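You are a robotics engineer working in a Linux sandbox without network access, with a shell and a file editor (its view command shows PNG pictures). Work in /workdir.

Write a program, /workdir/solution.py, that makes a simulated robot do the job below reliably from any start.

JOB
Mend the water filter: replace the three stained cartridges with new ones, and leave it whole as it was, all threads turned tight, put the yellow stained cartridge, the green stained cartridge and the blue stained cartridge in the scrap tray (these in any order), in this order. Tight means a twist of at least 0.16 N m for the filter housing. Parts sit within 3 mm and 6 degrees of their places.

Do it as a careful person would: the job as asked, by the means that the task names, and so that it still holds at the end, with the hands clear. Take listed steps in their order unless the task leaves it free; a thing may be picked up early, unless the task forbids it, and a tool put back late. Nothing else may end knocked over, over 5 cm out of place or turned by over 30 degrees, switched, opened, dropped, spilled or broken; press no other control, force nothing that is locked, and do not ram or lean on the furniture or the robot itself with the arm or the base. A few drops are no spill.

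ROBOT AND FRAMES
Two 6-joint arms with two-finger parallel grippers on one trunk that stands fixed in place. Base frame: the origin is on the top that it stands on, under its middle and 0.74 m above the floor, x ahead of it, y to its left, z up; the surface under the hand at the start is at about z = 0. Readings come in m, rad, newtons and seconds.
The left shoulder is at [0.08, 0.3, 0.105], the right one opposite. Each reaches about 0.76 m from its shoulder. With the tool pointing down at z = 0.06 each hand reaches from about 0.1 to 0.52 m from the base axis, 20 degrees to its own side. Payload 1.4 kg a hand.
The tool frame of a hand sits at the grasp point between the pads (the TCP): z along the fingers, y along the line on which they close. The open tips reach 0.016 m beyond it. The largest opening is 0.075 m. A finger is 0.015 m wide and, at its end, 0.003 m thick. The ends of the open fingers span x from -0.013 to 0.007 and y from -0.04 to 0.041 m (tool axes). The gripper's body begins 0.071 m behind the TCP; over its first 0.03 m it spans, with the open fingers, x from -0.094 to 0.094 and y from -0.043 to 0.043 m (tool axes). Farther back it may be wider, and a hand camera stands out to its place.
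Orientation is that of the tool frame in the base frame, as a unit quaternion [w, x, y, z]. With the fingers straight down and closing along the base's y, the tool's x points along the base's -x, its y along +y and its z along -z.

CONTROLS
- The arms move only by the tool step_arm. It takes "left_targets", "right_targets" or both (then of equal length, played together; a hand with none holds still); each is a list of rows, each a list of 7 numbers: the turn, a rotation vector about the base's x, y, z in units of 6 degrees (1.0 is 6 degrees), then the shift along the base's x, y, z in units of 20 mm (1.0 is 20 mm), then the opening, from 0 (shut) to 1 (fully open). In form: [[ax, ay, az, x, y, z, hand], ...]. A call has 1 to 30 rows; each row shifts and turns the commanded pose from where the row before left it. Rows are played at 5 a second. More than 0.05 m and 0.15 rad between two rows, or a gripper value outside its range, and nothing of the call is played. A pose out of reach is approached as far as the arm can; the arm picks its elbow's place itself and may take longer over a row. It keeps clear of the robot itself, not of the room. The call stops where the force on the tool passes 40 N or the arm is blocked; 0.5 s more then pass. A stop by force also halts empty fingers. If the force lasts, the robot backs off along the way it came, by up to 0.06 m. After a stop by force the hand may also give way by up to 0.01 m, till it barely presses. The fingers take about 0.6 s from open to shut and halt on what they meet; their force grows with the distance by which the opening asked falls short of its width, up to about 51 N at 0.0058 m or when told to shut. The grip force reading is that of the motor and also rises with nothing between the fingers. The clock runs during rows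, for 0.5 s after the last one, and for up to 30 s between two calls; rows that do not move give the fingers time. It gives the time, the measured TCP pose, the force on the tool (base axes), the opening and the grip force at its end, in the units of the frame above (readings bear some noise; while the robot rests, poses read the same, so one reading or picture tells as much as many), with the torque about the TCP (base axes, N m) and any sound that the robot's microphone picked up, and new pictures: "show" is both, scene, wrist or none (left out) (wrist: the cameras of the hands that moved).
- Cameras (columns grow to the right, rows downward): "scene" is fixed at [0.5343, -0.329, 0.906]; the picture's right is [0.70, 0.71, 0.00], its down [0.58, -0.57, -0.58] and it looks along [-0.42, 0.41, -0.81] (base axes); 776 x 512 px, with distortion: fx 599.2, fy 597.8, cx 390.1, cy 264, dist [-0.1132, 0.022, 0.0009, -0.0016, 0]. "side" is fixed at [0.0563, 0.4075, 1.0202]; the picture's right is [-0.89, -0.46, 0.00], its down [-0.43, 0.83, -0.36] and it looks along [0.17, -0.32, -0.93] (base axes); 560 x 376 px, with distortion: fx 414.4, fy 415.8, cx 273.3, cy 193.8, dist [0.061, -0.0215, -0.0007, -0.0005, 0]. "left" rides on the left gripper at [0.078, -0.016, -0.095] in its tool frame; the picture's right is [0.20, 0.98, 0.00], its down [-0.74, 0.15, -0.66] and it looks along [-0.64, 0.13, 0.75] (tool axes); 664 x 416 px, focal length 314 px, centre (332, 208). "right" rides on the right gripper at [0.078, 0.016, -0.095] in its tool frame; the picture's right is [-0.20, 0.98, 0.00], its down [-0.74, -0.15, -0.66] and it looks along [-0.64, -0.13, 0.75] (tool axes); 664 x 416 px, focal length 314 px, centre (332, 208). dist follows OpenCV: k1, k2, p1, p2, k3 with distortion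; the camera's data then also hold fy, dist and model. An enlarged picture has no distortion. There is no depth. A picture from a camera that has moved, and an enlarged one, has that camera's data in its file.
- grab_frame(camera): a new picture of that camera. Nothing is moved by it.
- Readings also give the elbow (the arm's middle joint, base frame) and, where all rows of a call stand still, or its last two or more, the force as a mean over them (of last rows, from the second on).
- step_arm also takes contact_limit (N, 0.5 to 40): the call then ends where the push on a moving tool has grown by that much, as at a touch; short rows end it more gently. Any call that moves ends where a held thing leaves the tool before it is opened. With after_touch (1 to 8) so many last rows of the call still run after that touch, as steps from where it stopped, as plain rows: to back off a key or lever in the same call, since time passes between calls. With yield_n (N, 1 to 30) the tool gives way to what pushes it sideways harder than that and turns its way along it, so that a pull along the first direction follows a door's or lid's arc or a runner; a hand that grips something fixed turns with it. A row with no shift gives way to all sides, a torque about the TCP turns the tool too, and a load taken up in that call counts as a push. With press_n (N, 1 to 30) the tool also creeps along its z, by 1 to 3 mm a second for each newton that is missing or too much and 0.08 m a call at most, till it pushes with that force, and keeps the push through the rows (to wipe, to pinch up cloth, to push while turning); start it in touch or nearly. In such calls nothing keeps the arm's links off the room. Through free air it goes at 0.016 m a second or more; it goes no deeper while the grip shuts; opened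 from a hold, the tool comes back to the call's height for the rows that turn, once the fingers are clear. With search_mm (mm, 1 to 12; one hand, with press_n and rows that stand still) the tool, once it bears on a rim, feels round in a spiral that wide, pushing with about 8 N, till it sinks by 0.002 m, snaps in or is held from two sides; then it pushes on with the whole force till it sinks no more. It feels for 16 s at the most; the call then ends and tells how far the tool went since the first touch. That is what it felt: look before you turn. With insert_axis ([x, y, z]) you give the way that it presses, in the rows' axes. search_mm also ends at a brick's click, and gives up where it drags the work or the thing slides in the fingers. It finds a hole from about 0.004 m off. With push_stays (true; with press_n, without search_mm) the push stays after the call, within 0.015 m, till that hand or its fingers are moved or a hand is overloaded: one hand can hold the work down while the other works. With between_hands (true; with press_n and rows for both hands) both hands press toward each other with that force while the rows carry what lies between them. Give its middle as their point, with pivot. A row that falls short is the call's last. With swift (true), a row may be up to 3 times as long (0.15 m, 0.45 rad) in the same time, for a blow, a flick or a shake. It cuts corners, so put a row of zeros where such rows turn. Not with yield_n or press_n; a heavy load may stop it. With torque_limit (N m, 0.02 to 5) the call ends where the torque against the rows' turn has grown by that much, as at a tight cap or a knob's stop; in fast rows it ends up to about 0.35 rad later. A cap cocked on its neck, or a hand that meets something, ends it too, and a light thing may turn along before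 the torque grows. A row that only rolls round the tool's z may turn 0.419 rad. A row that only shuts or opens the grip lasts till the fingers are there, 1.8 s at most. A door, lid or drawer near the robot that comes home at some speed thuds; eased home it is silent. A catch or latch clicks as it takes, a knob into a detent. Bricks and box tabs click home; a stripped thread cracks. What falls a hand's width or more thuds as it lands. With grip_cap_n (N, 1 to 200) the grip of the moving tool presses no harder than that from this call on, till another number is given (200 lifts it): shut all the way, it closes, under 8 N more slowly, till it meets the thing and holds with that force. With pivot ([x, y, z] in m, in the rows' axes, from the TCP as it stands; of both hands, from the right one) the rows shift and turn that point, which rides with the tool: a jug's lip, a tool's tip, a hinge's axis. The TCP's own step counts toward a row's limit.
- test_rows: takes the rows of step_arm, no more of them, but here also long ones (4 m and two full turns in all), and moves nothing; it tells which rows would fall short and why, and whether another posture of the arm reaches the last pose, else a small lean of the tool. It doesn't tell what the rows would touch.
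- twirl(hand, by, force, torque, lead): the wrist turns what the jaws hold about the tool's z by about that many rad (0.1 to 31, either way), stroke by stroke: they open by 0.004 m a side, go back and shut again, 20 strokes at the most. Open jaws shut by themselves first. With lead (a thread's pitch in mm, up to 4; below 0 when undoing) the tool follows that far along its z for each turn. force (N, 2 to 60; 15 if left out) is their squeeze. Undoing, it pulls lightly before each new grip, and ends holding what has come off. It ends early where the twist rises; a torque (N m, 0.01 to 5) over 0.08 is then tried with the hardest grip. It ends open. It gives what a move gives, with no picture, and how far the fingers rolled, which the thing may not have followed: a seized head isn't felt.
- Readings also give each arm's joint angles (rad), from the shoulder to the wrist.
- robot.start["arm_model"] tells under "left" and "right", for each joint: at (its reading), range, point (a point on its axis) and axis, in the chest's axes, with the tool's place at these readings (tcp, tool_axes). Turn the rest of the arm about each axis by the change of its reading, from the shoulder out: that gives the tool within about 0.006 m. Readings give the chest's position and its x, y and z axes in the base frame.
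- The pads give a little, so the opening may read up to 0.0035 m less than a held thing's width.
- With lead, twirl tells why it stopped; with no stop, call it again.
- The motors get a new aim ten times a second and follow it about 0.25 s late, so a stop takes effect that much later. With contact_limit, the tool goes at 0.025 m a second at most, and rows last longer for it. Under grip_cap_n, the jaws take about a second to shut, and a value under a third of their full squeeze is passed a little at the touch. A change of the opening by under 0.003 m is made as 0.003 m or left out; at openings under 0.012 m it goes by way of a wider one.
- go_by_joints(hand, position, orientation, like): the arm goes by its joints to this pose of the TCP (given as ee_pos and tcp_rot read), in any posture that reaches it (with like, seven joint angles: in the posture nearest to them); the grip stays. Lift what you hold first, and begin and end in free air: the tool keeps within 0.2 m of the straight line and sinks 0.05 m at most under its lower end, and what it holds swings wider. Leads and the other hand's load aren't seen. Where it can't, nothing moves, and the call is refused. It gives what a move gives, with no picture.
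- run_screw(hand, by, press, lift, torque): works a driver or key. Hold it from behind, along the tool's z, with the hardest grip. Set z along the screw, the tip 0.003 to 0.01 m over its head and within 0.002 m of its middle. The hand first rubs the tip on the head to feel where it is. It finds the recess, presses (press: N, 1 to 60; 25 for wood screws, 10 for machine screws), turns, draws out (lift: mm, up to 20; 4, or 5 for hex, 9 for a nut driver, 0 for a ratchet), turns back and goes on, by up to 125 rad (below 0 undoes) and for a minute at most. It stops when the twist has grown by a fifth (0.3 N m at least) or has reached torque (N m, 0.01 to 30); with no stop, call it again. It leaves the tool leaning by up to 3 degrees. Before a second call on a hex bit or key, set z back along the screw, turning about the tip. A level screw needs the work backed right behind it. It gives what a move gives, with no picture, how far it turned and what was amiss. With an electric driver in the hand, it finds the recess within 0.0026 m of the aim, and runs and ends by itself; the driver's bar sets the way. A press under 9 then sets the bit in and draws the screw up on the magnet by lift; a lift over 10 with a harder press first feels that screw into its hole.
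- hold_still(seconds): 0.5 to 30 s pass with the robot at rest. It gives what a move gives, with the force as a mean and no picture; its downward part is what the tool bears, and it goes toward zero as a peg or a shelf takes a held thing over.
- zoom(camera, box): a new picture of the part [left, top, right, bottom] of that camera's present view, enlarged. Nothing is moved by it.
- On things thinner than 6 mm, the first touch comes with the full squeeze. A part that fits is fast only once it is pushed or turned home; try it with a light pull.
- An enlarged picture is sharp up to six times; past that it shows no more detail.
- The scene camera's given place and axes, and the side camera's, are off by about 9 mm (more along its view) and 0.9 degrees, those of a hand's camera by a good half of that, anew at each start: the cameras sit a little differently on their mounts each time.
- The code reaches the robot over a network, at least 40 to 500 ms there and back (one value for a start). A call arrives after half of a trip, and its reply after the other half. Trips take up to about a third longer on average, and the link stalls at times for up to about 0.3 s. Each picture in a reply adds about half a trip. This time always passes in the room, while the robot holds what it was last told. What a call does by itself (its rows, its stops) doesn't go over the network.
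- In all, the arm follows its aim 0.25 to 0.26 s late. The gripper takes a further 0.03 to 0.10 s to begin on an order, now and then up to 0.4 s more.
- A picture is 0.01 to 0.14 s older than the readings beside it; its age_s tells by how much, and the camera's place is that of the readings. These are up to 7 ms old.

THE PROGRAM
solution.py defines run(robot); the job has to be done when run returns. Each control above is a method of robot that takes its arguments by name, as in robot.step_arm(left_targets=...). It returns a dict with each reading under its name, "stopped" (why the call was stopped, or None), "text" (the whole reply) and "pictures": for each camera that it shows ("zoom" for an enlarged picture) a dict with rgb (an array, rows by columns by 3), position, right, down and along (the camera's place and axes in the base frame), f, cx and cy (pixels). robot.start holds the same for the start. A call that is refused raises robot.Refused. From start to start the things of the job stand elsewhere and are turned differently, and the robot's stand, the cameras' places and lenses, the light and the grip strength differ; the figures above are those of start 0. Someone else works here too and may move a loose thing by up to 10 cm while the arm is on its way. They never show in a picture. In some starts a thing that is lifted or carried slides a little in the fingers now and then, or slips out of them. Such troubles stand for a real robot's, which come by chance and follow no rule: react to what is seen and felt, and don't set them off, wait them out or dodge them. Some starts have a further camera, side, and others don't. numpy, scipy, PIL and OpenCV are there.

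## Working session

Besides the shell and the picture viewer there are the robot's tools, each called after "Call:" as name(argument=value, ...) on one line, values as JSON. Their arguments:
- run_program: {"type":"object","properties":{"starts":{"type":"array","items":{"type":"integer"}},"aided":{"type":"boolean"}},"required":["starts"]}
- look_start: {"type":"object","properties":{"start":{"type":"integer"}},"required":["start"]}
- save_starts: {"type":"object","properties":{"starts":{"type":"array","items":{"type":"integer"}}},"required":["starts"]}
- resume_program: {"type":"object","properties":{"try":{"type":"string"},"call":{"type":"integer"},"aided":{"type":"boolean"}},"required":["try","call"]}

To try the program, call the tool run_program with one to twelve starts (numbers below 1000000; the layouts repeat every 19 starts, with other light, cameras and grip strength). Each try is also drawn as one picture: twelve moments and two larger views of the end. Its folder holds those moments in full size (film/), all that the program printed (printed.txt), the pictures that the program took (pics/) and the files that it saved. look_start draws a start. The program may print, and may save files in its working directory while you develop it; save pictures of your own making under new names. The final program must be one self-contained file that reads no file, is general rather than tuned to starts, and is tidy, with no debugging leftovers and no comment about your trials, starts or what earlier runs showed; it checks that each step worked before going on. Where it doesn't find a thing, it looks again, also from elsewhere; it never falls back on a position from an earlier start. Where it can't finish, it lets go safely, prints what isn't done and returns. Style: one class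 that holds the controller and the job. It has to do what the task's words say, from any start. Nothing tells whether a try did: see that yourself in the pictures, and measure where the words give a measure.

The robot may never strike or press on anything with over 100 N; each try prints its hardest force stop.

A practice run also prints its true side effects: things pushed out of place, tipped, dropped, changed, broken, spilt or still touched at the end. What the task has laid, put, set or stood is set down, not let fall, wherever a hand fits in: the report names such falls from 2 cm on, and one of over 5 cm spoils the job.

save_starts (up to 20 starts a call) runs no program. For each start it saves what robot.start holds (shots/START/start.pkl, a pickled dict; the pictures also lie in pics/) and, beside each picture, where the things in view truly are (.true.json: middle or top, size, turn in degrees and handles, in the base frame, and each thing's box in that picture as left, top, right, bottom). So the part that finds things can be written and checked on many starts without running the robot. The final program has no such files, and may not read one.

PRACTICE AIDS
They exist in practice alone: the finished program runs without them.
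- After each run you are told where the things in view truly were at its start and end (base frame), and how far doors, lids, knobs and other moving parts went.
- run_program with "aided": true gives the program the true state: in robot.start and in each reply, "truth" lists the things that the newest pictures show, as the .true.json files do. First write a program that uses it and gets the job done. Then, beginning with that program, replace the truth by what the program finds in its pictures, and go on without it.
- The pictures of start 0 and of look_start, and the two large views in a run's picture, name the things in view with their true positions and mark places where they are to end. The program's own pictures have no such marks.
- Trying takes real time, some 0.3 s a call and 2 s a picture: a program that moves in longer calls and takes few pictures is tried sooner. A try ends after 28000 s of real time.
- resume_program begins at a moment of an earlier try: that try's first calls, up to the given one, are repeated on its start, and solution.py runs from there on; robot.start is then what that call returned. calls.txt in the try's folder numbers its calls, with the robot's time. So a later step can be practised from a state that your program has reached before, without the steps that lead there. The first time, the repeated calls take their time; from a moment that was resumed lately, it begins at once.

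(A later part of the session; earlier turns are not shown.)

```bash
cd /workdir; sed -n 1,420p src/d_class.py
```

```text
class FilterMender:
    """The controller and the job. A RuntimeError is a setback, after which the job is resumed."""

    def __init__(self, robot):
        self.robot, self.reading = robot, robot.start
        self.random = np.random.default_rng(0)
        self.arms = [Record(name=name, side=side, model=np.zeros(18), sights=[], tips=None,
                            lag=usual_lags(), gap=FULL_GAP, load=None, grasp=None,
                            first_grasp=None, rest=None, snags=[]) for name, side in SIDES.items()]
        for arm in self.arms:
            arm.first = arm.command = self.motors(arm)
        self.cameras = {name: Record(turn=np.eye(3), shift=np.zeros(3), doubt=FIXED_DOUBT,
                                     first=None)
                        for name in ('scene', 'side') if name in robot.start['pictures']}
        self.centre = self.row = self.tray = self.working = None
        self.filter_misses = 0
        self.housings, self.stained, self.new = ({
            colour: make_thing(name.format(colour), colour, bands(colour), depth)
            for colour in COLOURS} for name, bands, depth in (
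                ('the housing of the {} station', lambda colour: HOUSING_BANDS, .013),
                ('the {} stained cartridge', partial(cartridge_bands, pleats='brown'), .022),
                ('the new {} cartridge', partial(cartridge_bands, pleats='pale'), .022)))
        self.things = [*self.housings.values(), *self.stained.values(), *self.new.values()]
        for housing in self.housings.values():
            housing.free, housing.tight = False, True

    # ------------------------------------------------------------ readings and controls

    def call(self, control, **arguments):
        try:
            reply = getattr(self.robot, control)(**arguments)
        except self.robot.Refused as refusal:
            raise RuntimeError(f'{control} was refused: {refusal}') from refusal
        if 'left_joint angles' in reply:
            self.reading = reply
        return reply

    def read(self, arm, name):
        return np.array(self.reading[f'{arm.name}_{name}'], float)

    def motors(self, arm):
        return np.delete(self.read(arm, 'joint angles'), 2)

    def angles(self, arm):
        """The angles of the links, which trail their motors by the backlash."""
        q = self.motors(arm)
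        return q + BACKLASH * np.clip((q - arm.command) / .008, -1, 1)

    def pose(self, arm):
        return true_pose(arm.side, self.angles(arm), arm.model)[:2]

    def bears_down(self, arm):
        return self.read(arm, 'contact_force')[2] > TOUCH

    def send(self, arm, commands, **options):
        """Play commanded joint angles as rows; tells whether they all ran."""
        commands = np.vstack([arm.command, *commands])
        places, axes, _ = forward(arm.side, commands)
        rows, opening = [], arm.gap / FULL_GAP
        for i in range(1, len(commands)):
            spin, shift = turn_vector(axes[i] @ axes[i - 1].T), places[i] - places[i - 1]
            count = int(max(np.linalg.norm(spin) / .145, np.linalg.norm(shift) / .048)) + 1
            rows += [[*(np.r_[spin / (6 * DEG), shift / .02] / count).tolist(), opening]] * count
        rows += [[0.] * 6 + [opening]] * (1 if rows else 2)
        arm.command, arm.rest = commands[-1], None
        for first in range(0, len(rows), 30):
            reply = self.call('step_arm', **{f'{arm.name}_targets': rows[first:first + 30]},
                              **options)
            if reply['stopped'] or 'out of reach' in reply['text']:
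                self.realign(arm)
                if reply['stopped'] and not options:
                    if 'left the tool' not in reply['stopped']:
                        arm.snags.append(arm.command)
                    raise RuntimeError(f"the {arm.name} arm was {reply['stopped']}")
                return False
        return True

    def realign(self, arm):
        """Set the commanded pose to the measured one, so that it is known again."""
        arm.command, self.working = self.motors(arm), arm
        self.call('go_by_joints', hand=arm.name, position=self.read(arm, 'ee_pos').tolist(),
                  orientation=self.read(arm, 'tcp_rot').tolist(),
                  like=self.read(arm, 'joint angles').tolist())

    def drive(self, arm, path, learn=.5, **options):
        """Follow joint angles, each command leading by the lag that friction gives its joint."""
        if arm is not self.working:
            self.realign(arm)
        start = anchor = self.angles(arm)
        lead, way, commands = arm.command - anchor, np.zeros(6), []
        for q in path:
            going = (way * (q - anchor) > 0) | (np.abs(q - anchor) > .003)
            start = np.where(going & (way * (q - anchor) < 0), anchor, start)
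            way, anchor = np.where(going, np.sign(q - anchor), way), np.where(going, q, anchor)
            lead = np.where(going, np.where(way > 0, arm.lag[1], arm.lag[0]), lead)
            commands.append(np.clip(anchor + lead, JOINT_LOW + .005, JOINT_HIGH - .005))
        done = self.send(arm, commands, **options)
        for joint in np.flatnonzero(np.abs(anchor - start) > .006) if done else ():
            lag = np.clip((arm.command - self.angles(arm))[joint] * way[joint], -.01, .05)
            known = arm.lag[int(way[joint] > 0)]
            known[joint] += learn * (lag * way[joint] - known[joint])
        return done

    def straight(self, arm, start, end, step=.015, swing=.08):
        """Joint angles along the straight way between two poses."""
        spin, shift = turn_vector(end[1] @ start[1].T), end[0] - start[0]
        t = eased(int(max(np.linalg.norm(shift) / step, np.linalg.norm(spin) / swing)) + 1)[:, None]
        path = true_angles(arm.side, start[0] + t * shift, turn(t * spin) @ start[1], arm.model)
        if joint_margin(path).min() < 0:
            raise RuntimeError(f'the {arm.name} arm cannot reach along its way')
        return path

    def line(self, arm, place, axes, step=.015, swing=.08, **options):
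        return self.drive(arm, self.straight(arm, self.pose(arm), (place, axes), step, swing),
                          **options)

    def approach(self, arm, place, axes, tolerance):
        """Come down to a pose by a run-up, repeated until the lags it learns put the tool there."""
        goal = true_angles(arm.side, place, axes, arm.model)
        back = true_angles(arm.side, place + .015 * UP, axes, arm.model) - goal
        back[[0, 4, 5]] = 1e-6
        start = goal + np.sign(back) * np.maximum(np.abs(back), RUN_UP)
        point = arm.grasp.foot if arm.load else np.zeros(3)
        for _ in range(4):
            lead_in = self.straight(arm, self.pose(arm), true_pose(arm.side, start, arm.model))
            self.drive(arm, [*lead_in, start, *start + np.outer(eased(4), goal - start)], learn=.9)
            now, turned = self.pose(arm)
            miss = now - place + (turned - axes) @ point
            if np.linalg.norm(miss * [1, 1, .5]) < tolerance or self.bears_down(arm):
                break

    def set_fingers(self, arm, gap):
        arm.gap = gap
        self.send(arm, [])

    def holds(self, arm, thing):
        return (abs(self.read(arm, 'finger_gap') - 2 * thing.radius + .001) < .003
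                and self.read(arm, 'finger_force') > 6)

    def grip(self, arm, thing):
        self.set_fingers(arm, 2 * thing.radius - SQUEEZE)
        if not self.holds(arm, thing):
            self.set_fingers(arm, arm.gap)
        if not self.holds(arm, thing):
            raise RuntimeError(f'the fingers did not get hold of {thing.name}')

    # ------------------------------------------------------------ what stands where

    def station(self, colour):
        return self.centre + (COLOURS.index(colour) - 1) * STATION_PITCH * heading(self.row)

    def placed(self, *but):
        return [thing for thing in self.things if thing.site not in (None, 'hand')
                and not any(thing is other for other in but)]

    def filter_parts(self):
        return ([ring(colour, self.station(colour)) for colour in COLOURS]
                + [housing for housing in self.housings.values() if housing.tight])

    def blinds(self, *but):
        """Everything that may hide something else from a camera."""
        necks = [part([(.025, 0, NECK_HEIGHT, 'white')], self.station(c)) for c in COLOURS]
        return self.placed(*but) + necks

    def robot_base(self):
        return np.mean([arm.model[6:9] for arm in self.arms], 0) * [1, 1, 0]

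    def solids(self, *but):
        """Everything that stands on the table; the leaflet leans behind the filter."""
        base = self.robot_base()
        found = [column(base, .05, .12), column(base, .025, 1)]
        found += [column(base + arm_base(arm.side) * [1, 1, 0], .05, .16) for arm in self.arms]
        found += [column(t.foot, t.radius, t.length, t.axis) for t in self.placed(*but)]
        if self.centre is not None:
            axes, origin = about(2, self.row), self.centre * [1, 1, 0]
            found += [solid(origin + axes @ centre, half, radius, axes @ about(0, lean))
                      for centre, half, radius, lean in FILTER_SOLIDS]
        if self.tray:
            axes = about(2, self.tray.angle)
            for i, sign in product((0, 1), (-1, 1)):
                centre = self.tray.centre + sign * TRAY_HALF[i] * axes[:, i] + TRAY_RIM / 2 * UP
                half = np.r_[np.where(np.arange(2) == i, .002, TRAY_HALF), TRAY_RIM / 2]
                found.append(solid(centre, half, 0, axes))
        return found

    def clearance(self, arm, q, but=(), loaded=True, gap=FULL_GAP):
        """For each posture: the least distance of the arm, and of its load, from anything."""
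        place, axes, joints = true_pose(arm.side, q, arm.model)
        balls = hand_balls(arm.side, gap)
        if arm.load and loaded:
            balls = np.vstack([balls, load_balls(arm.grasp)])
        points = place[..., None, :] + balls[:, :3] @ np.swapaxes(axes, -1, -2)
        other = self.robot_base() + arm_base(-arm.side) * [1, 1, 0]
        solids = self.solids(*but) + [column(other, .1, .5)]
        upper, offset = joints[..., 1:2, :] - joints[..., :1, :], points - joints[..., :1, :]
        along = np.clip((offset * upper).sum(-1) / (upper * upper).sum(-1), 0, 1)
        girth = .04 + .021 * ramp(along, .3, .12)
        upper_arm = np.linalg.norm(offset - along[..., None] * upper, axis=-1) - girth
        table = points[..., 2] + .008 * (np.arange(len(balls)) < 2)
        nearest = np.min([distance(points, solids), table, upper_arm], 0)
        forearm = distance(forearm_points(arm.side, q, joints), solids) - .045
        return np.minimum((nearest - balls[:, 3]).min(-1), forearm.min(-1))

    def room_to_slide(self, arm, q):
        """For each posture: the least distance of the load from anything, should it slide down."""
        if not arm.load:
            return np.ones(q.shape[:-1])
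        (place, axes, _), balls = true_pose(arm.side, q, arm.model), load_balls(arm.grasp)
        points = place[..., None, :] + balls[:, :3] @ np.swapaxes(axes, -1, -2) - SLIDE * UP
        return (np.minimum(distance(points, self.solids()), points[..., 2]) - balls[:, 3]).min(-1)

    # ------------------------------------------------------------ travelling

    def route(self, arm, goal):
        """Joint angles of start, two waypoints and goal of a short way that keeps clear."""
        start = self.angles(arm)
        t = np.linspace(0, 3, 37)[:, None]
        blend = np.maximum(1 - np.abs(t - np.arange(4)), 0)
        mean = start + np.outer([.25, .75], goal - start)
        spread, best = np.outer([1, 1], [.2, .2, .25, .25, .15, .15]), None
        for count in (1, 60, 50, 50, 40, 40):
            noise = self.random.normal(size=(count, 2, 6)) + self.random.normal(size=(count, 1, 6))
            noise[0] = 0
            routes = np.concatenate([np.tile(start, (count, 1, 1)), mean + .7 * spread * noise,
                                     np.tile(goal, (count, 1, 1))], 1)
            q = blend @ routes
            gone = np.cumsum(np.linalg.norm(np.diff(q, axis=1, prepend=q[:, :1]), axis=-1), 1)
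            lack = shortfall(self.clearance(arm, q), gone, .025)
            risk = shortfall(self.room_to_slide(arm, q), gone, .005)
            limit = np.minimum(joint_margin(routes[:, 1:3]).min(1) - .05, 0)
            cost = gone[:, -1] + 150 * lack + 60 * risk - 30 * limit
            i = cost.argmin()
            if best is None or cost[i] < best[0]:
                best = cost[i], lack[i], routes[i]
            if count == 1 and lack[i] + risk[i] == 0:
                return np.array([start, goal])
            if count > 1:
                mean, spread = best[2][1:3], .7 * spread
        if best[1] > .012:
            raise RuntimeError(f'the {arm.name} arm finds no clear way')
        return best[2]

    def travel(self, arm, goal):
        route = self.route(arm, goal)
        gone = np.r_[0, np.cumsum(np.abs(np.diff(route, axis=0)).max(1) + 1e-6)]
        t = gone[-1] * eased(int(gone[-1] / .075) + 2)
        self.drive(arm, np.column_stack([np.interp(t, gone, angles) for angles in route.T]))
        if arm.load and not self.holds(arm, arm.load):
            raise RuntimeError(f'{arm.load.name} slipped out of the fingers')
        if np.linalg.norm(self.pose(arm)[0] - true_pose(arm.side, goal, arm.model)[0]) > .024:
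            raise RuntimeError(f'the {arm.name} arm met something on its way')

    def rise_clear(self, arm):
        """Go straight up until arm and load are in free air, as far as the arm can."""
        place, axes = self.pose(arm)
        q = true_angles(arm.side, place + np.outer(np.arange(1, 13) * .01, UP), axes, arm.model)
        q = np.vstack([self.angles(arm), q[np.cumprod(joint_margin(q) > .04) > 0]])
        self.drive(arm, q[:np.minimum(self.clearance(arm, q), .02).argmax() + 1], learn=0)

    def rest(self, arm, outward=REST_TURNS[0], reach=.23):
        """Fold the arm above everything; turned outward, it is in nobody's way."""
        if arm.rest != outward:
            azimuth = arm.side * outward
            place = arm_base(arm.side) + reach * heading(azimuth) + .125 * UP
            self.travel(arm, inverse(arm.side, place, attitude(azimuth, 25 * DEG)))
            arm.rest = outward

    def make_room(self, arm):
        for other in self.arms:
            if other is not arm:
                self.rest(other)

    # ------------------------------------------------------------ the fixed cameras

    def fixed_view(self, name, **zoom):
        reply = self.call('zoom' if zoom else 'grab_frame', camera=name, **zoom)
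        camera = self.cameras[name]
        view = make_view(reply['pictures']['zoom' if zoom else name], camera.doubt, name)
        view.eye, view.axes = camera.turn @ view.eye + camera.shift, camera.turn @ view.axes
        if camera.first is None:
            camera.first = view.rgb
        view.blinds = [link for arm in self.arms
                       for link in link_parts(arm.side, self.angles(arm), arm.model)]
        return view

    def enlarged(self, view, target, half):
        """The part of a fixed camera's view round the target; a hand camera is near enough."""
        if view.name not in self.cameras:
            return view
        size = np.array(view.rgb.shape[1::-1])
        reach = half * view.focal[0] / np.linalg.norm(target - view.eye) * size / size[1]
        reach = np.minimum(reach, size / 2 - 1)
        centre = np.clip(project(view, target), reach, size - reach)
        return self.fixed_view(view.name, box=[int(x) for x in (*centre - reach, *centre + reach)])

    def survey(self):
        """Lists of views of the table: by the fixed cameras past the arms, then by the hands."""
        for outward in REST_TURNS:
            for arm in self.arms:
                self.rest(arm, outward)
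            yield [self.fixed_view(name) for name in self.cameras]
        for arm, outward in product(self.arms, SWEEP_TURNS + self.random.uniform(-.2, .2)):
            self.make_room(arm)
            self.rest(arm, outward, .19)
            yield [self.hand_view(arm)]

    def set_filter(self, centre, row):
        """Move the filter in the mind, and with it all that stands on its stations."""
        if self.centre is not None:
            axes = about(2, row - self.row)
            for thing in (thing for thing in self.things if thing.site == 'station'):
                thing.foot = centre + axes @ (thing.foot - self.centre)
                thing.axis = axes @ thing.axis
        self.centre, self.row = np.r_[centre[:2], DECK], row

    def find_filter(self):
        self.filter_misses, closed = 0, [housing.tight for housing in self.housings.values()]
        for views in self.survey():
            found = []
            for view in views:
                _, centre, row = sight_filter(view)
                if centre is None:
                    continue
                seen = fit(self.enlarged(view, centre + .05 * UP, .15),
                           whole_filter(centre, row, closed), FILTER_SHIFTS[2], wide=True)
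                if proves_filter(seen):
                    found.append((seen.edges * seen.score * -view.axes[2, 2], seen.parts))
            if found:
                break
        else:
            raise RuntimeError('the filter was not found')
        self.set_filter(*filter_place(max(found, key=lambda pair: pair[0])[1]))
        for thing in (*self.housings.values(), *self.stained.values()):
            if thing.foot is None:
                thing.foot, thing.site, thing.seated = self.station(thing.colour), 'station', True
        self.correct_cameras()

    def correct_cameras(self):
        """Correct the poses of the fixed cameras by how the filter looks to them."""
        for views in islice(self.survey(), len(REST_TURNS)):
            for whole in (view for view in views if view.doubt == FIXED_DOUBT):
                view = self.enlarged(whole, self.centre + .05 * UP, .17)
                seen = fit(view, self.filter_parts(), FILTER_SHIFTS[1], wide=True)
                if seen.edges > 100 and min(seen.share, seen.score) > .6:
                    camera, (there, row) = self.cameras[view.name], filter_place(seen.parts)
                    spin = about(2, self.row - row)
                    camera.turn = spin @ seen.view.axes @ view.axes.T
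                    camera.shift = (self.centre + spin @ (seen.view.eye - there)
                                    - camera.turn @ view.eye)
                    camera.doubt = CORRECTED_DOUBT
            if all(camera.doubt == CORRECTED_DOUBT for camera in self.cameras.values()):
                break

    def find_tray(self):
        for views in self.survey():
            score, centre, angle = max((sight_tray(view, self.blinds()) for view in views),
                                       key=lambda found: found[0])
            if score > .5:
                self.tray = Record(centre=centre, angle=angle)
                if self.seek_tray(self.nearest_arm(centre)):
                    return
        raise RuntimeError('the scrap tray was not found')

    def candidates(self, view, thing, centre, half):
        """The best few (score, part) for where the thing may stand or, once moved, lie."""
        others, solids = self.blinds(thing), self.solids(thing)
        spots = grid(centre * [1, 1, 0], half, .005)
        spots[:, 2] = self.floor(spots)
        lying, changed, found = [], np.ones(view.rgb.shape[:2], np.float32), []
        if thing.foot is not None:
            lying = heading(SPINS if thing.bands is HOUSING_BANDS else SPINS[:12])
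        if thing.bands is HOUSING_BANDS and view.name in self.cameras:
            changed = changes(view.rgb, self.cameras[view.name].first)
        for (height, axes), on_deck in product(((thing.length / 2, [UP]), (thing.radius, lying)),
                                               (False, True)):
            centres = spots[(spots[:, 2] > TRAY_FLOOR) == on_deck] + height * UP
            centres = centres[distance(centres, solids) > thing.radius - .008]
            found += [(score * (1 - .3 * on_deck), item) for axis in axes for score, item
                      in sightings(view, thing.bands, centres, axis, others, changed)]
        best = []
        for score, item in sorted(found, key=lambda pair: -pair[0]):
            if score > .45 and not any(np.linalg.norm(middle(item) - middle(other)) < .03
                                       and upright(item) == upright(other) for _, other in best):
                best.append((score, item))
        return best[:4]

    def examine(self, view, thing, guess):
        """How well, from 0 to 1, the thing fits near the guess, and the part that fits best."""
        score, share = (.45, .28) if self.in_tray(middle(guess)) else (.62, .45)
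        guesses, freedom = [guess], ON_TABLE
        if not upright(guess) or guess.foot[2] > DECK / 2:
            freedom = ANYHOW
        if not upright(guess) and thing.bands is HOUSING_BANDS:
            guesses.append(centred(thing.bands, middle(guess), -guess.axis))
        twins = [middle(other) for other in self.placed(thing) if other.length == thing.length]
        for wide in (False, True):
            fits = [fit(view, [item], freedom, self.blinds(thing), wide) for item in guesses]
            seen = max(fits, key=lambda seen: seen.score + seen.share + .06 * (seen is fits[0]))
            taken = any(np.linalg.norm(middle(seen.parts[0]) - twin) < .025 for twin in twins)
            if seen.score > score and seen.share > share and seen.edges > 25 and not taken:
                return seen.score * seen.share, seen.parts[0]
        return 0, None

    def settle(self, thing, findings):
        """Take the best of the findings to be the thing; tells whether there was any."""
        quality, item = max(findings, key=lambda found: found[0], default=(0, None))
        if quality:
            thing.foot, thing.axis, thing.seated = item.foot, item.axis, False
            thing.site = 'tray' if self.in_tray(middle(item)) else 'table'
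            thing.fallen = not upright(item) or item.foot[2] > DECK / 2
            if item.axis[2] > .95 and np.linalg.norm(item.foot - self.seat(thing).foot) < .025:
                thing.site, thing.fallen = 'station', False
        return quality > 0

    def floor(self, places):
        """The height of the surface at the places: table, tray or the filter's deck."""
        centre, half, _, _ = FILTER_SOLIDS[0]
        local = (places - self.centre) @ about(2, self.row) - centre
```

```bash
cd /workdir; sed -n 420,820p src/d_class.py
```

```text
        local = (places - self.centre) @ about(2, self.row) - centre
        return DECK * (np.abs(local) < half)[..., :2].all(-1) + TRAY_FLOOR * self.in_tray(places)

    def in_tray(self, places, margin=0.):
        if not self.tray:
            return np.zeros(places.shape[:-1], bool)
        local = (places - self.tray.centre) @ about(2, self.tray.angle)
        return (np.abs(local[..., :2]) < TRAY_HALF - margin).all(-1)

    def find_things(self):
        """Find every thing whose place is not known; a close look has to confirm each."""
        unsure = [thing for thing in self.things if thing.site is None]
        for thing in (thing for thing in unsure if thing.foot is not None):
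            seat = self.seat(thing)
            if np.linalg.norm((thing.foot - seat.foot)[:2]) < .1:
                thing.site, thing.foot, thing.axis, thing.fallen = 'station', seat.foot, UP, False
                if self.seek(self.nearest_arm(seat.foot), thing):
                    return
        for views in self.survey():
            for thing in (thing for thing in unsure if thing.site is None):
                guesses = sorted(((score, view, guess) for view in views for score, guess
                                  in self.candidates(view, thing, TABLE_MIDDLE, TABLE_HALF)),
                                 key=lambda found: -found[0])
                findings = [self.examine(self.enlarged(view, middle(item), .15), thing, item)
                            for score, view, item in guesses[:5] if score > .75 * guesses[0][0]]
                self.settle(thing, findings)
            if all(thing.site for thing in unsure):
                unsure = [thing for thing in sorted(unsure, key=lambda thing: -thing.foot[1])
                          if not self.seek(self.nearest_arm(middle(thing)), thing)]
            if not unsure:
                return
        missing = next(thing for thing in unsure if thing.site is None)
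        raise RuntimeError(f'{missing.name} was not found')

    def nearest_arm(self, place):
        return min(self.arms, key=lambda arm: .15 * bool(arm.load)
                   + abs(np.linalg.norm(place - arm_base(arm.side)) - .35))

    # ------------------------------------------------------------ the hand cameras

    def hand_view(self, arm):
        """A picture from the hand, placed by the arm's model; a load is measured in it too."""
        picture = self.call('grab_frame', camera=arm.name)['pictures'][arm.name]
        view = make_view(picture, HAND_DOUBTS[(len(arm.sights) + 4) // 5], arm.name)
        (place, axes), (eye, optics) = self.pose(arm), camera_mount(arm.side, arm.model)
        view.eye, view.axes = place + axes @ eye, axes @ optics
        fingers = finger_parts(self.read(arm, 'finger_gap'))
        view.blinds = [carried(item, place, axes) for item in fingers]
        if arm.load:
            self.measure_load(arm, view)
            view.blinds.append(carried(arm.grasp, place, axes))
        return view

    def viewpoints(self, arm, points, blinds, room=.02, along=None):
        """Postures near the points, and how well the hand camera sees them from each.

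        If a direction is given, it is better to look along it, either way.
        """
        draw, centre = partial(self.random.uniform, size=700), points.mean(0)
        radial = np.arctan2(*(centre - arm_base(arm.side))[1::-1])
        azimuth = radial + draw(-1, 1) * draw(.3, 1.7)
        tilt = draw(0, .65)
        if arm.load:
            tilt = np.arctan2(-arm.grasp.axis[0], -arm.grasp.axis[2]) + draw(-.25, .1)
        place = centre - draw(-.03, .2)[:, None] * heading(azimuth + draw(-.6, .6))
        place[:, 2] = draw(.14, .27)
        axes = attitude(azimuth, tilt)
        q = true_angles(arm.side, place, axes, arm.model)
        usable = joint_margin(q) > .08
        usable[usable] = self.clearance(arm, q[usable]) > room
        place, axes, (eye, optics) = place[usable], axes[usable], camera_mount(arm.side, arm.model)
        local = (points - place[:, None]) @ axes
        sight = (local - eye) @ optics
        shown = (np.abs(sight[..., :2]) < sight[..., 2:] * [.95, .6]).all(-1)
        shown &= ~hidden(local, eye, finger_parts(arm.gap) + ([arm.grasp] if arm.load else []))
        eyes = place + axes @ eye
        shown &= ~hidden(np.broadcast_to(points, local.shape), eyes[:, None], blinds)
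        if not shown.any():
            raise RuntimeError(f'the {arm.name} hand finds no place to look from')
        slant = 1 if along is None else ramp(np.abs(unit(eyes - centre) @ along), -.2, .75)
        safe = ramp(self.room_to_slide(arm, q[usable]), -.03, .003)
        return q[usable], slant * safe * (shown * ramp(sight[..., 2], .7, .22)).mean(1)

    def look(self, arm, points, blinds, near, visited, along=None):
        """Take a picture of the points from a posture like near and unlike those visited."""
        self.make_room(arm)
        q, shown = self.viewpoints(arm, points, blinds, along=along)
        merit = shown - (0 if near is None else .25 * np.linalg.norm(q - near, axis=1))
        for old in visited:
            merit -= .5 * ramp(np.linalg.norm(q - old, axis=1), .7, 0)
        visited.append(q[merit.argmax()])
        self.travel(arm, visited[-1])
        return self.hand_view(arm)

    def calibrate(self, arm):
        """Learn the arm's errors from views of the filter in postures that differ widely."""
        self.make_room(arm)
        parts, visited = self.filter_parts(), []
        brightest = self.robot.start['pictures'][arm.name]['rgb'].max(2)
        while len(arm.sights) < 6:
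            if len(visited) > 11:
                arm.sights, arm.model, self.filter_misses = [], np.zeros(18), len(visited)
                raise RuntimeError(f'the {arm.name} hand camera does not see the filter')
            q, shown = self.viewpoints(arm, marks(parts), [], .04 if arm.sights else .055)
            novelty = np.min([np.linalg.norm(q - old, axis=1) for old in visited] or [0 * shown], 0)
            merit = np.minimum(shown, .65) + .3 * np.minimum(novelty, 1.5) * (len(arm.sights) > 0)
            high = true_pose(arm.side, q, arm.model)[0][:, 2] > .17
            visited.append(q[(merit + .1 * shown + .2 * np.minimum(novelty, .5) + high).argmax()])
            self.travel(arm, visited[-1])
            view = self.hand_view(arm)
            brightest = np.maximum(brightest, view.rgb.max(2))
            tips = fingertips(brightest, arm.side)
            arm.tips = None if tips is None else (tips - view.centre) / view.focal
            seen = fit(view, parts, STILL, self.blinds(*parts), wide=True)
            if proves_filter(seen):
                floor = camera_spread(seen.pivot - seen.view.eye, (.1 * DEG, .0005))
                spread = np.linalg.inv(seen.certainty + np.eye(6)) + floor
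                arm.sights.append((self.angles(arm), seen.view.eye, seen.view.axes, seen.pivot,
                                   np.linalg.cholesky(np.linalg.inv(spread)).T))
                self.solve_model(arm)

    def solve_model(self, arm):
        q, eyes, optics, pivots, weights = map(np.array, zip(*arm.sights))
        levers = np.einsum('nj,nji->ni', pivots - eyes, optics)
        first = forward(arm.side, arm.first)[0]

        def misses(model):
            place, axes, _ = true_pose(arm.side, q, model)
            eye, mount = camera_mount(arm.side, model)
            seem = np.c_[turn_vector(axes @ mount @ optics.transpose(0, 2, 1)),
                         place + np.einsum('nij,nj->ni', axes, eye + levers @ mount.T) - pivots]
            found = [model / MODEL_SPREAD, np.einsum('nij,nj->ni', weights, seem).ravel(),
                     (true_pose(arm.side, arm.first, model)[0] - first) / [.025, .025, .012]]
            if arm.tips is not None:
                sight = (FINGERTIP + np.outer([-1, 1], [0, .039, 0]) - eye) @ mount
                found.append((sight[:, :2] / sight[:, 2:] - arm.tips).ravel() / .002)
            return np.concatenate(found)

        arm.model = least_squares(misses, arm.model, x_scale=MODEL_SPREAD, loss='soft_l1',
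                                  f_scale=2., max_nfev=25).x

    def measure_filter(self, view, close=False):
        """Update the filter's place; gives the view as corrected by it, or None.

        From close by, only the rings are trusted.
        """
        parts = self.filter_parts()[:3 if close else None]
        for wide in (False,) if close else (False, True):
            seen = fit(view, parts, FILTER_SHIFTS[2 * wide], self.blinds(*parts), wide)
            if seen.share > .5 and (seen.edges > 20 if close else
                                    seen.edges > 50 and seen.score > .6):
                self.set_filter(*filter_place(seen.parts))
                self.filter_misses = 0
                return seen.view
        self.filter_misses += not close
        return None

    def measure(self, view, thing):
        """Update the thing's place from a view of a hand camera; tells whether it was seen."""
        if thing.site != 'station':
            findings = [self.examine(view, thing, thing)]
            if findings[0][0] < .5:
                findings += [self.examine(view, thing, guess) for _, guess
                             in self.candidates(view, thing, middle(thing), .14)]
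            return self.settle(thing, findings) and (thing.site != 'station'
                                                     or self.measure(view, thing))
        view = self.measure_filter(view)
        if view is None:
            return False
        for wide in (False, True):
            seen = fit(view, [thing], ON_STATION, self.blinds(thing), wide)
            if seen.edges > 30 and seen.share > .45 and seen.score > .55:
                thing.foot, thing.axis = seen.parts[0].foot, seen.parts[0].axis
                offset = thing.foot - self.station(thing.colour)
                thing.seated = (np.hypot(*offset[:2]) < .004 and thing.axis[2] > np.cos(4 * DEG)
                                and offset[2] < self.seat_height(thing) + .003)
                return True
        return False

    def seat_height(self, thing):
        return THREAD_RISE if thing.bands is HOUSING_BANDS else 0.

    def station_marks(self, colour):
        rings = [ring(other, self.station(other)) for other in (*COLOURS, colour)]
        return marks(rings + [housing for housing in self.housings.values() if housing.tight])[::2]

    def seek(self, arm, thing, near=None):
        """Measure a thing with the hand camera, from up to three places; tells if it was seen."""
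        points, visited = marks([thing]), []
        blinds = [other for other in self.placed(thing) if other.site != 'station']
        if thing.site == 'station':
            points = np.vstack([points, points, self.station_marks(thing.colour)])
        else:
            blinds = self.placed(thing)
        along = thing.axis if thing.fallen and near is None else None
        for _ in range(3):
            if self.measure(self.look(arm, points, blinds, near, visited, along), thing):
                return True
        if not (thing.tight or thing.site == 'station' and self.filter_misses > 2):
            thing.site, thing.seated = None, False
        return False

    def inspect(self, arm, thing, near=None):
        if not self.seek(arm, thing, near):
            raise RuntimeError(f'{thing.name} is not where it was')

    def check(self, arm, thing):
        """A last look from just above a thing; gives the small shift that it shows."""
        seen = fit(self.hand_view(arm), [thing], NEARBY, self.blinds(thing))
        if seen.sought > 40 and seen.share < .35 and seen.score < .85:
            raise RuntimeError(f'{thing.name} has been moved')
        before = thing.foot
        if seen.edges > 30:
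            thing.foot = seen.parts[0].foot
        return thing.foot - before

    def measure_tray(self, view):
        """Update the tray's place from a view of a hand camera; tells whether it was seen.

        If it has been moved, all that it holds has to be found again.
        """
        score, centre, angle = sight_tray(view, self.blinds(), self.tray)
        if score > .6:
            if np.linalg.norm(centre - self.tray.centre) > .025:
                self.forget_scrap()
            self.tray = Record(centre=centre, angle=angle)
        return score > .6

    def forget_scrap(self):
        for thing in (thing for thing in self.things if thing.site == 'tray'):
            thing.site = None

    def tray_rim(self):
        top = grid(TRAY_RIM * UP, TRAY_HALF + .001, .02) @ about(2, self.tray.angle).T
        return self.tray.centre + top[~self.in_tray(self.tray.centre + top, .01)]

    def seek_tray(self, arm, near=None):
        """Measure the tray with the hand camera, from up to three places; tells if it was seen."""
        rim, visited = self.tray_rim(), []
        if not any(self.measure_tray(self.look(arm, rim, self.placed(), near, visited))
                   for _ in range(3)):
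            self.tray = None
            self.forget_scrap()
        return bool(self.tray)

    def measure_load(self, arm, view):
        """Update how the load lies in the fingers, unless it still fits as it was last seen."""
        place, axes = self.pose(arm)
        view = Record(**{**vars(view), 'doubt': (.02 * DEG, .0001)})
        fits = [fit(view, [carried(arm.grasp, place, axes)], STILL)]
        for grasp, slack in ((arm.grasp, 1), (arm.first_grasp, 2), (arm.first_grasp, 3.5)):
            fits.append(fit(view, [carried(grasp, place, axes)], slack * IN_FINGERS, (), slack > 1,
                            axes, place))
            if any(seen.edges > 30 and min(seen.share, seen.score) > .55 for seen in fits):
                break
        trust = 0 if arm.grasp is arm.first_grasp else .15
        seen = max(fits, key=lambda seen: seen.share + .5 * seen.score + trust * (seen is fits[0]))
        if seen is not fits[0] and seen.edges > 30 and seen.share > .45:
            arm.grasp = seen_from(seen.parts[0], place, axes)

    # ------------------------------------------------------------ planning grasps

    def rise(self, thing, site):
        """How far the thing has to go straight up to be free, and the open hand to be above it."""
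        if site == 'station' and thing.bands is HOUSING_BANDS:
            return CARTRIDGE_LENGTH + .012 - THREAD_RISE
        return .06

    def ways(self, arm, thing, grasp, target, rise, gap=None):
        """Tool poses that have the grasped thing at the target, for each spin, with their merit.

        Merit is lost near obstacles, joint limits, the camera pole, and where the arm once stuck.
        """
        axes = frame(target.axis) @ about(2, SPINS) @ frame(grasp.axis).T
        place = target.foot - axes @ grasp.foot
        heights = np.outer([0, rise / 2, rise], UP)[:, None]
        q = true_angles(arm.side, place + heights, axes, arm.model)
        merit = ramp(joint_margin(q).min(0), .05, .2)
        usable = merit > 0
        if usable.any():
            low = self.clearance(arm, q[:2, usable], [thing], False, gap or thing.opening).min(0)
            room = np.minimum(low, self.clearance(arm, q[2, usable], [thing], False))
            merit[usable] = np.minimum(merit[usable], ramp(room, .003, .022))
        tips = place[:, 2] + axes[:, 2] @ FINGERTIP - thing.opening / 2 * np.abs(axes[:, 2, 1])
        merit *= ramp(tips - lowest(target), -.003, .005)
        merit *= 1 - .15 * np.abs(q[0, :, 4] - np.pi / 2) - .08 * np.abs(q[0, :, 5])
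        merit *= 1 - .6 * ramp(q[0, :, 0], 1.35, 1.75)
        for snag in arm.snags:
            merit *= 1 - .6 * ramp(np.linalg.norm(q - snag, axis=-1).min(0), .7, .2)
        return place, axes, q[2], merit

    def best_way(self, arm, thing, grasp, target, site):
        rise = self.rise(thing, site)
        place, axes, hover, merit = self.ways(arm, thing, grasp, target, rise)
        i = merit.argmax()
        if merit[i] <= 0:
            raise RuntimeError(f'the {arm.name} hand has no room for {thing.name}')
        return Record(place=place[i], axes=axes[i], hover=hover[i], above=place[i] + rise * UP)

    def merits(self, thing, target, site):
        """For each arm and grasp: how well the thing can be taken from the target or put there."""
        rise = self.rise(thing, site)
        return np.array([[self.ways(arm, thing, grasp, target, rise)[3].max() * (1 - .02 * rank)
                          for rank, grasp in enumerate(grasps(thing))] for arm in self.arms])

    def seat(self, thing):
        return part(thing.bands, self.station(thing.colour) + self.seat_height(thing) * UP)

    def tray_places(self, thing):
        """Places in the tray, those first that have room around them and leave most to the rest."""
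        axes = about(2, self.tray.angle)
        feet = self.tray.centre + grid(TRAY_FLOOR * UP, TRAY_HALF - .043, .018) @ axes.T
        others = [middle(other) for other in self.placed(thing)]
        room = np.linalg.norm((feet[:, None] - others)[..., :2], axis=-1).min(1)
        far = np.linalg.norm(feet - self.centre, axis=1)
        order = np.argsort(-np.minimum(room, .075) - .05 * far)
        return [part(thing.bands, feet[i]) for i in order if room[i] > .05]

    def table_places(self, thing):
        """Bare places on the table, those first that have room around them and are near."""
        feet = grid(TABLE_MIDDLE, (.25, .45), .025)
        free = np.any([bare(self.fixed_view(name), feet, thing.radius + .015)
                       for name in self.cameras], 0)
        room = distance(feet + .02 * UP, self.solids(thing)) - thing.radius
        ahead = (feet - self.centre) @ heading(self.row + np.pi / 2)
        reach = np.min([np.linalg.norm((feet - arm_base(arm.side))[:, :2], axis=1)
                        for arm in self.arms], 0)
        cost = (np.linalg.norm(feet - self.station(thing.colour), axis=1)
                + [5, 2, 2] @ np.maximum([.07 - room, .22 - reach, .14 - ahead], 0))
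        free &= (room > .025) & ~self.in_tray(feet, -.03) & (ahead > -.05)
        return [part(thing.bands, feet[i]) for i in np.argsort(cost) if free[i]]

    def plan(self, thing, targets, site, onward=None):
        """The (merit, arm, grasp, target) for a transfer; onward are the next goal's merits."""
        holder = [arm for arm in self.arms if arm.load is thing]
        source = None if holder else self.merits(thing, thing, thing.site)
        best = (0, None, None, None)
        for rank, target in enumerate(targets[:60]):
            if best[0] > .8 - .015 * rank:
                break
            there = self.merits(thing, target, site)
            if holder:
                arm, grasp = holder[0], holder[0].grasp
                merit = self.ways(arm, thing, grasp, target, self.rise(thing, site))[3].max()
            else:
                both = np.minimum(source, there) + .01 * (source + there) * (source * there > 0)
                i, k = np.unravel_index(both.argmax(), both.shape)
                merit, arm, grasp = both[i, k], self.arms[i], grasps(thing)[k]
            if onward is not None:
                merit = min(merit, .05 + np.minimum(there, onward).max())
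            if merit * (1 - .01 * rank) > best[0]:
                best = (merit * (1 - .01 * rank), arm, grasp, target)
        return best

    # ------------------------------------------------------------ handling

    def pick(self, arm, thing, grasp):
        if arm.load is thing:
            return
        self.inspect(arm, thing, self.best_way(arm, thing, grasp, thing, thing.site).hover)
        way = self.best_way(arm, thing, grasp, thing, thing.site)
        self.travel(arm, true_angles(arm.side, way.place + .055 * UP, way.axes, arm.model))
        shift, arm.gap = self.check(arm, thing), thing.opening
        self.approach(arm, way.place + shift, way.axes, .002)
        self.grip(arm, thing)
        grasp = seen_from(thing, *self.pose(arm))
        grasp.foot[1] -= (grasp.foot - (grasp.foot @ grasp.axis) * grasp.axis)[1]
        if thing.site == 'station' and thing.bands is HOUSING_BANDS:
            thing.free = self.comes_up(arm, way.axes)
            if not thing.free:
                raise RuntimeError(f'{thing.name} is still on its thread')
        arm.load, arm.grasp, arm.first_grasp = thing, grasp, grasp
        thing.site, thing.seated = 'hand', False
        self.line(arm, way.above, way.axes, step=.01, learn=.3)
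        if not self.holds(arm, thing):
            raise RuntimeError(f'{thing.name} slipped out of the fingers')
        self.hand_view(arm)
        if np.linalg.norm(arm.grasp.foot - grasp.foot) > .007:
            self.rise_clear(arm)
        else:
            arm.grasp = grasp

    def comes_up(self, arm, axes):
        """Pull lightly; tells whether what the fingers hold follows."""
        before = self.pose(arm)[0]
        for pull in (.011, .016, .021):
            self.line(arm, before + pull * UP, axes, step=.005, learn=0)
            risen = self.pose(arm)[0][2] - before[2] > .3 * pull
            if risen or self.read(arm, 'contact_force')[2] < -8:
                break
        return risen

    def load_height(self, arm, target):
        """How far the foot of the load still is above the target."""
        return (carried(arm.grasp, *self.pose(arm)).foot - target.foot)[2]

    def lower(self, arm, way, target):
        """Let the load down until it sinks no more."""
        height = np.inf
        for push in (.002, .006, .01, .014):
            self.line(arm, way.place - push * UP, way.axes, step=.005, learn=0)
```

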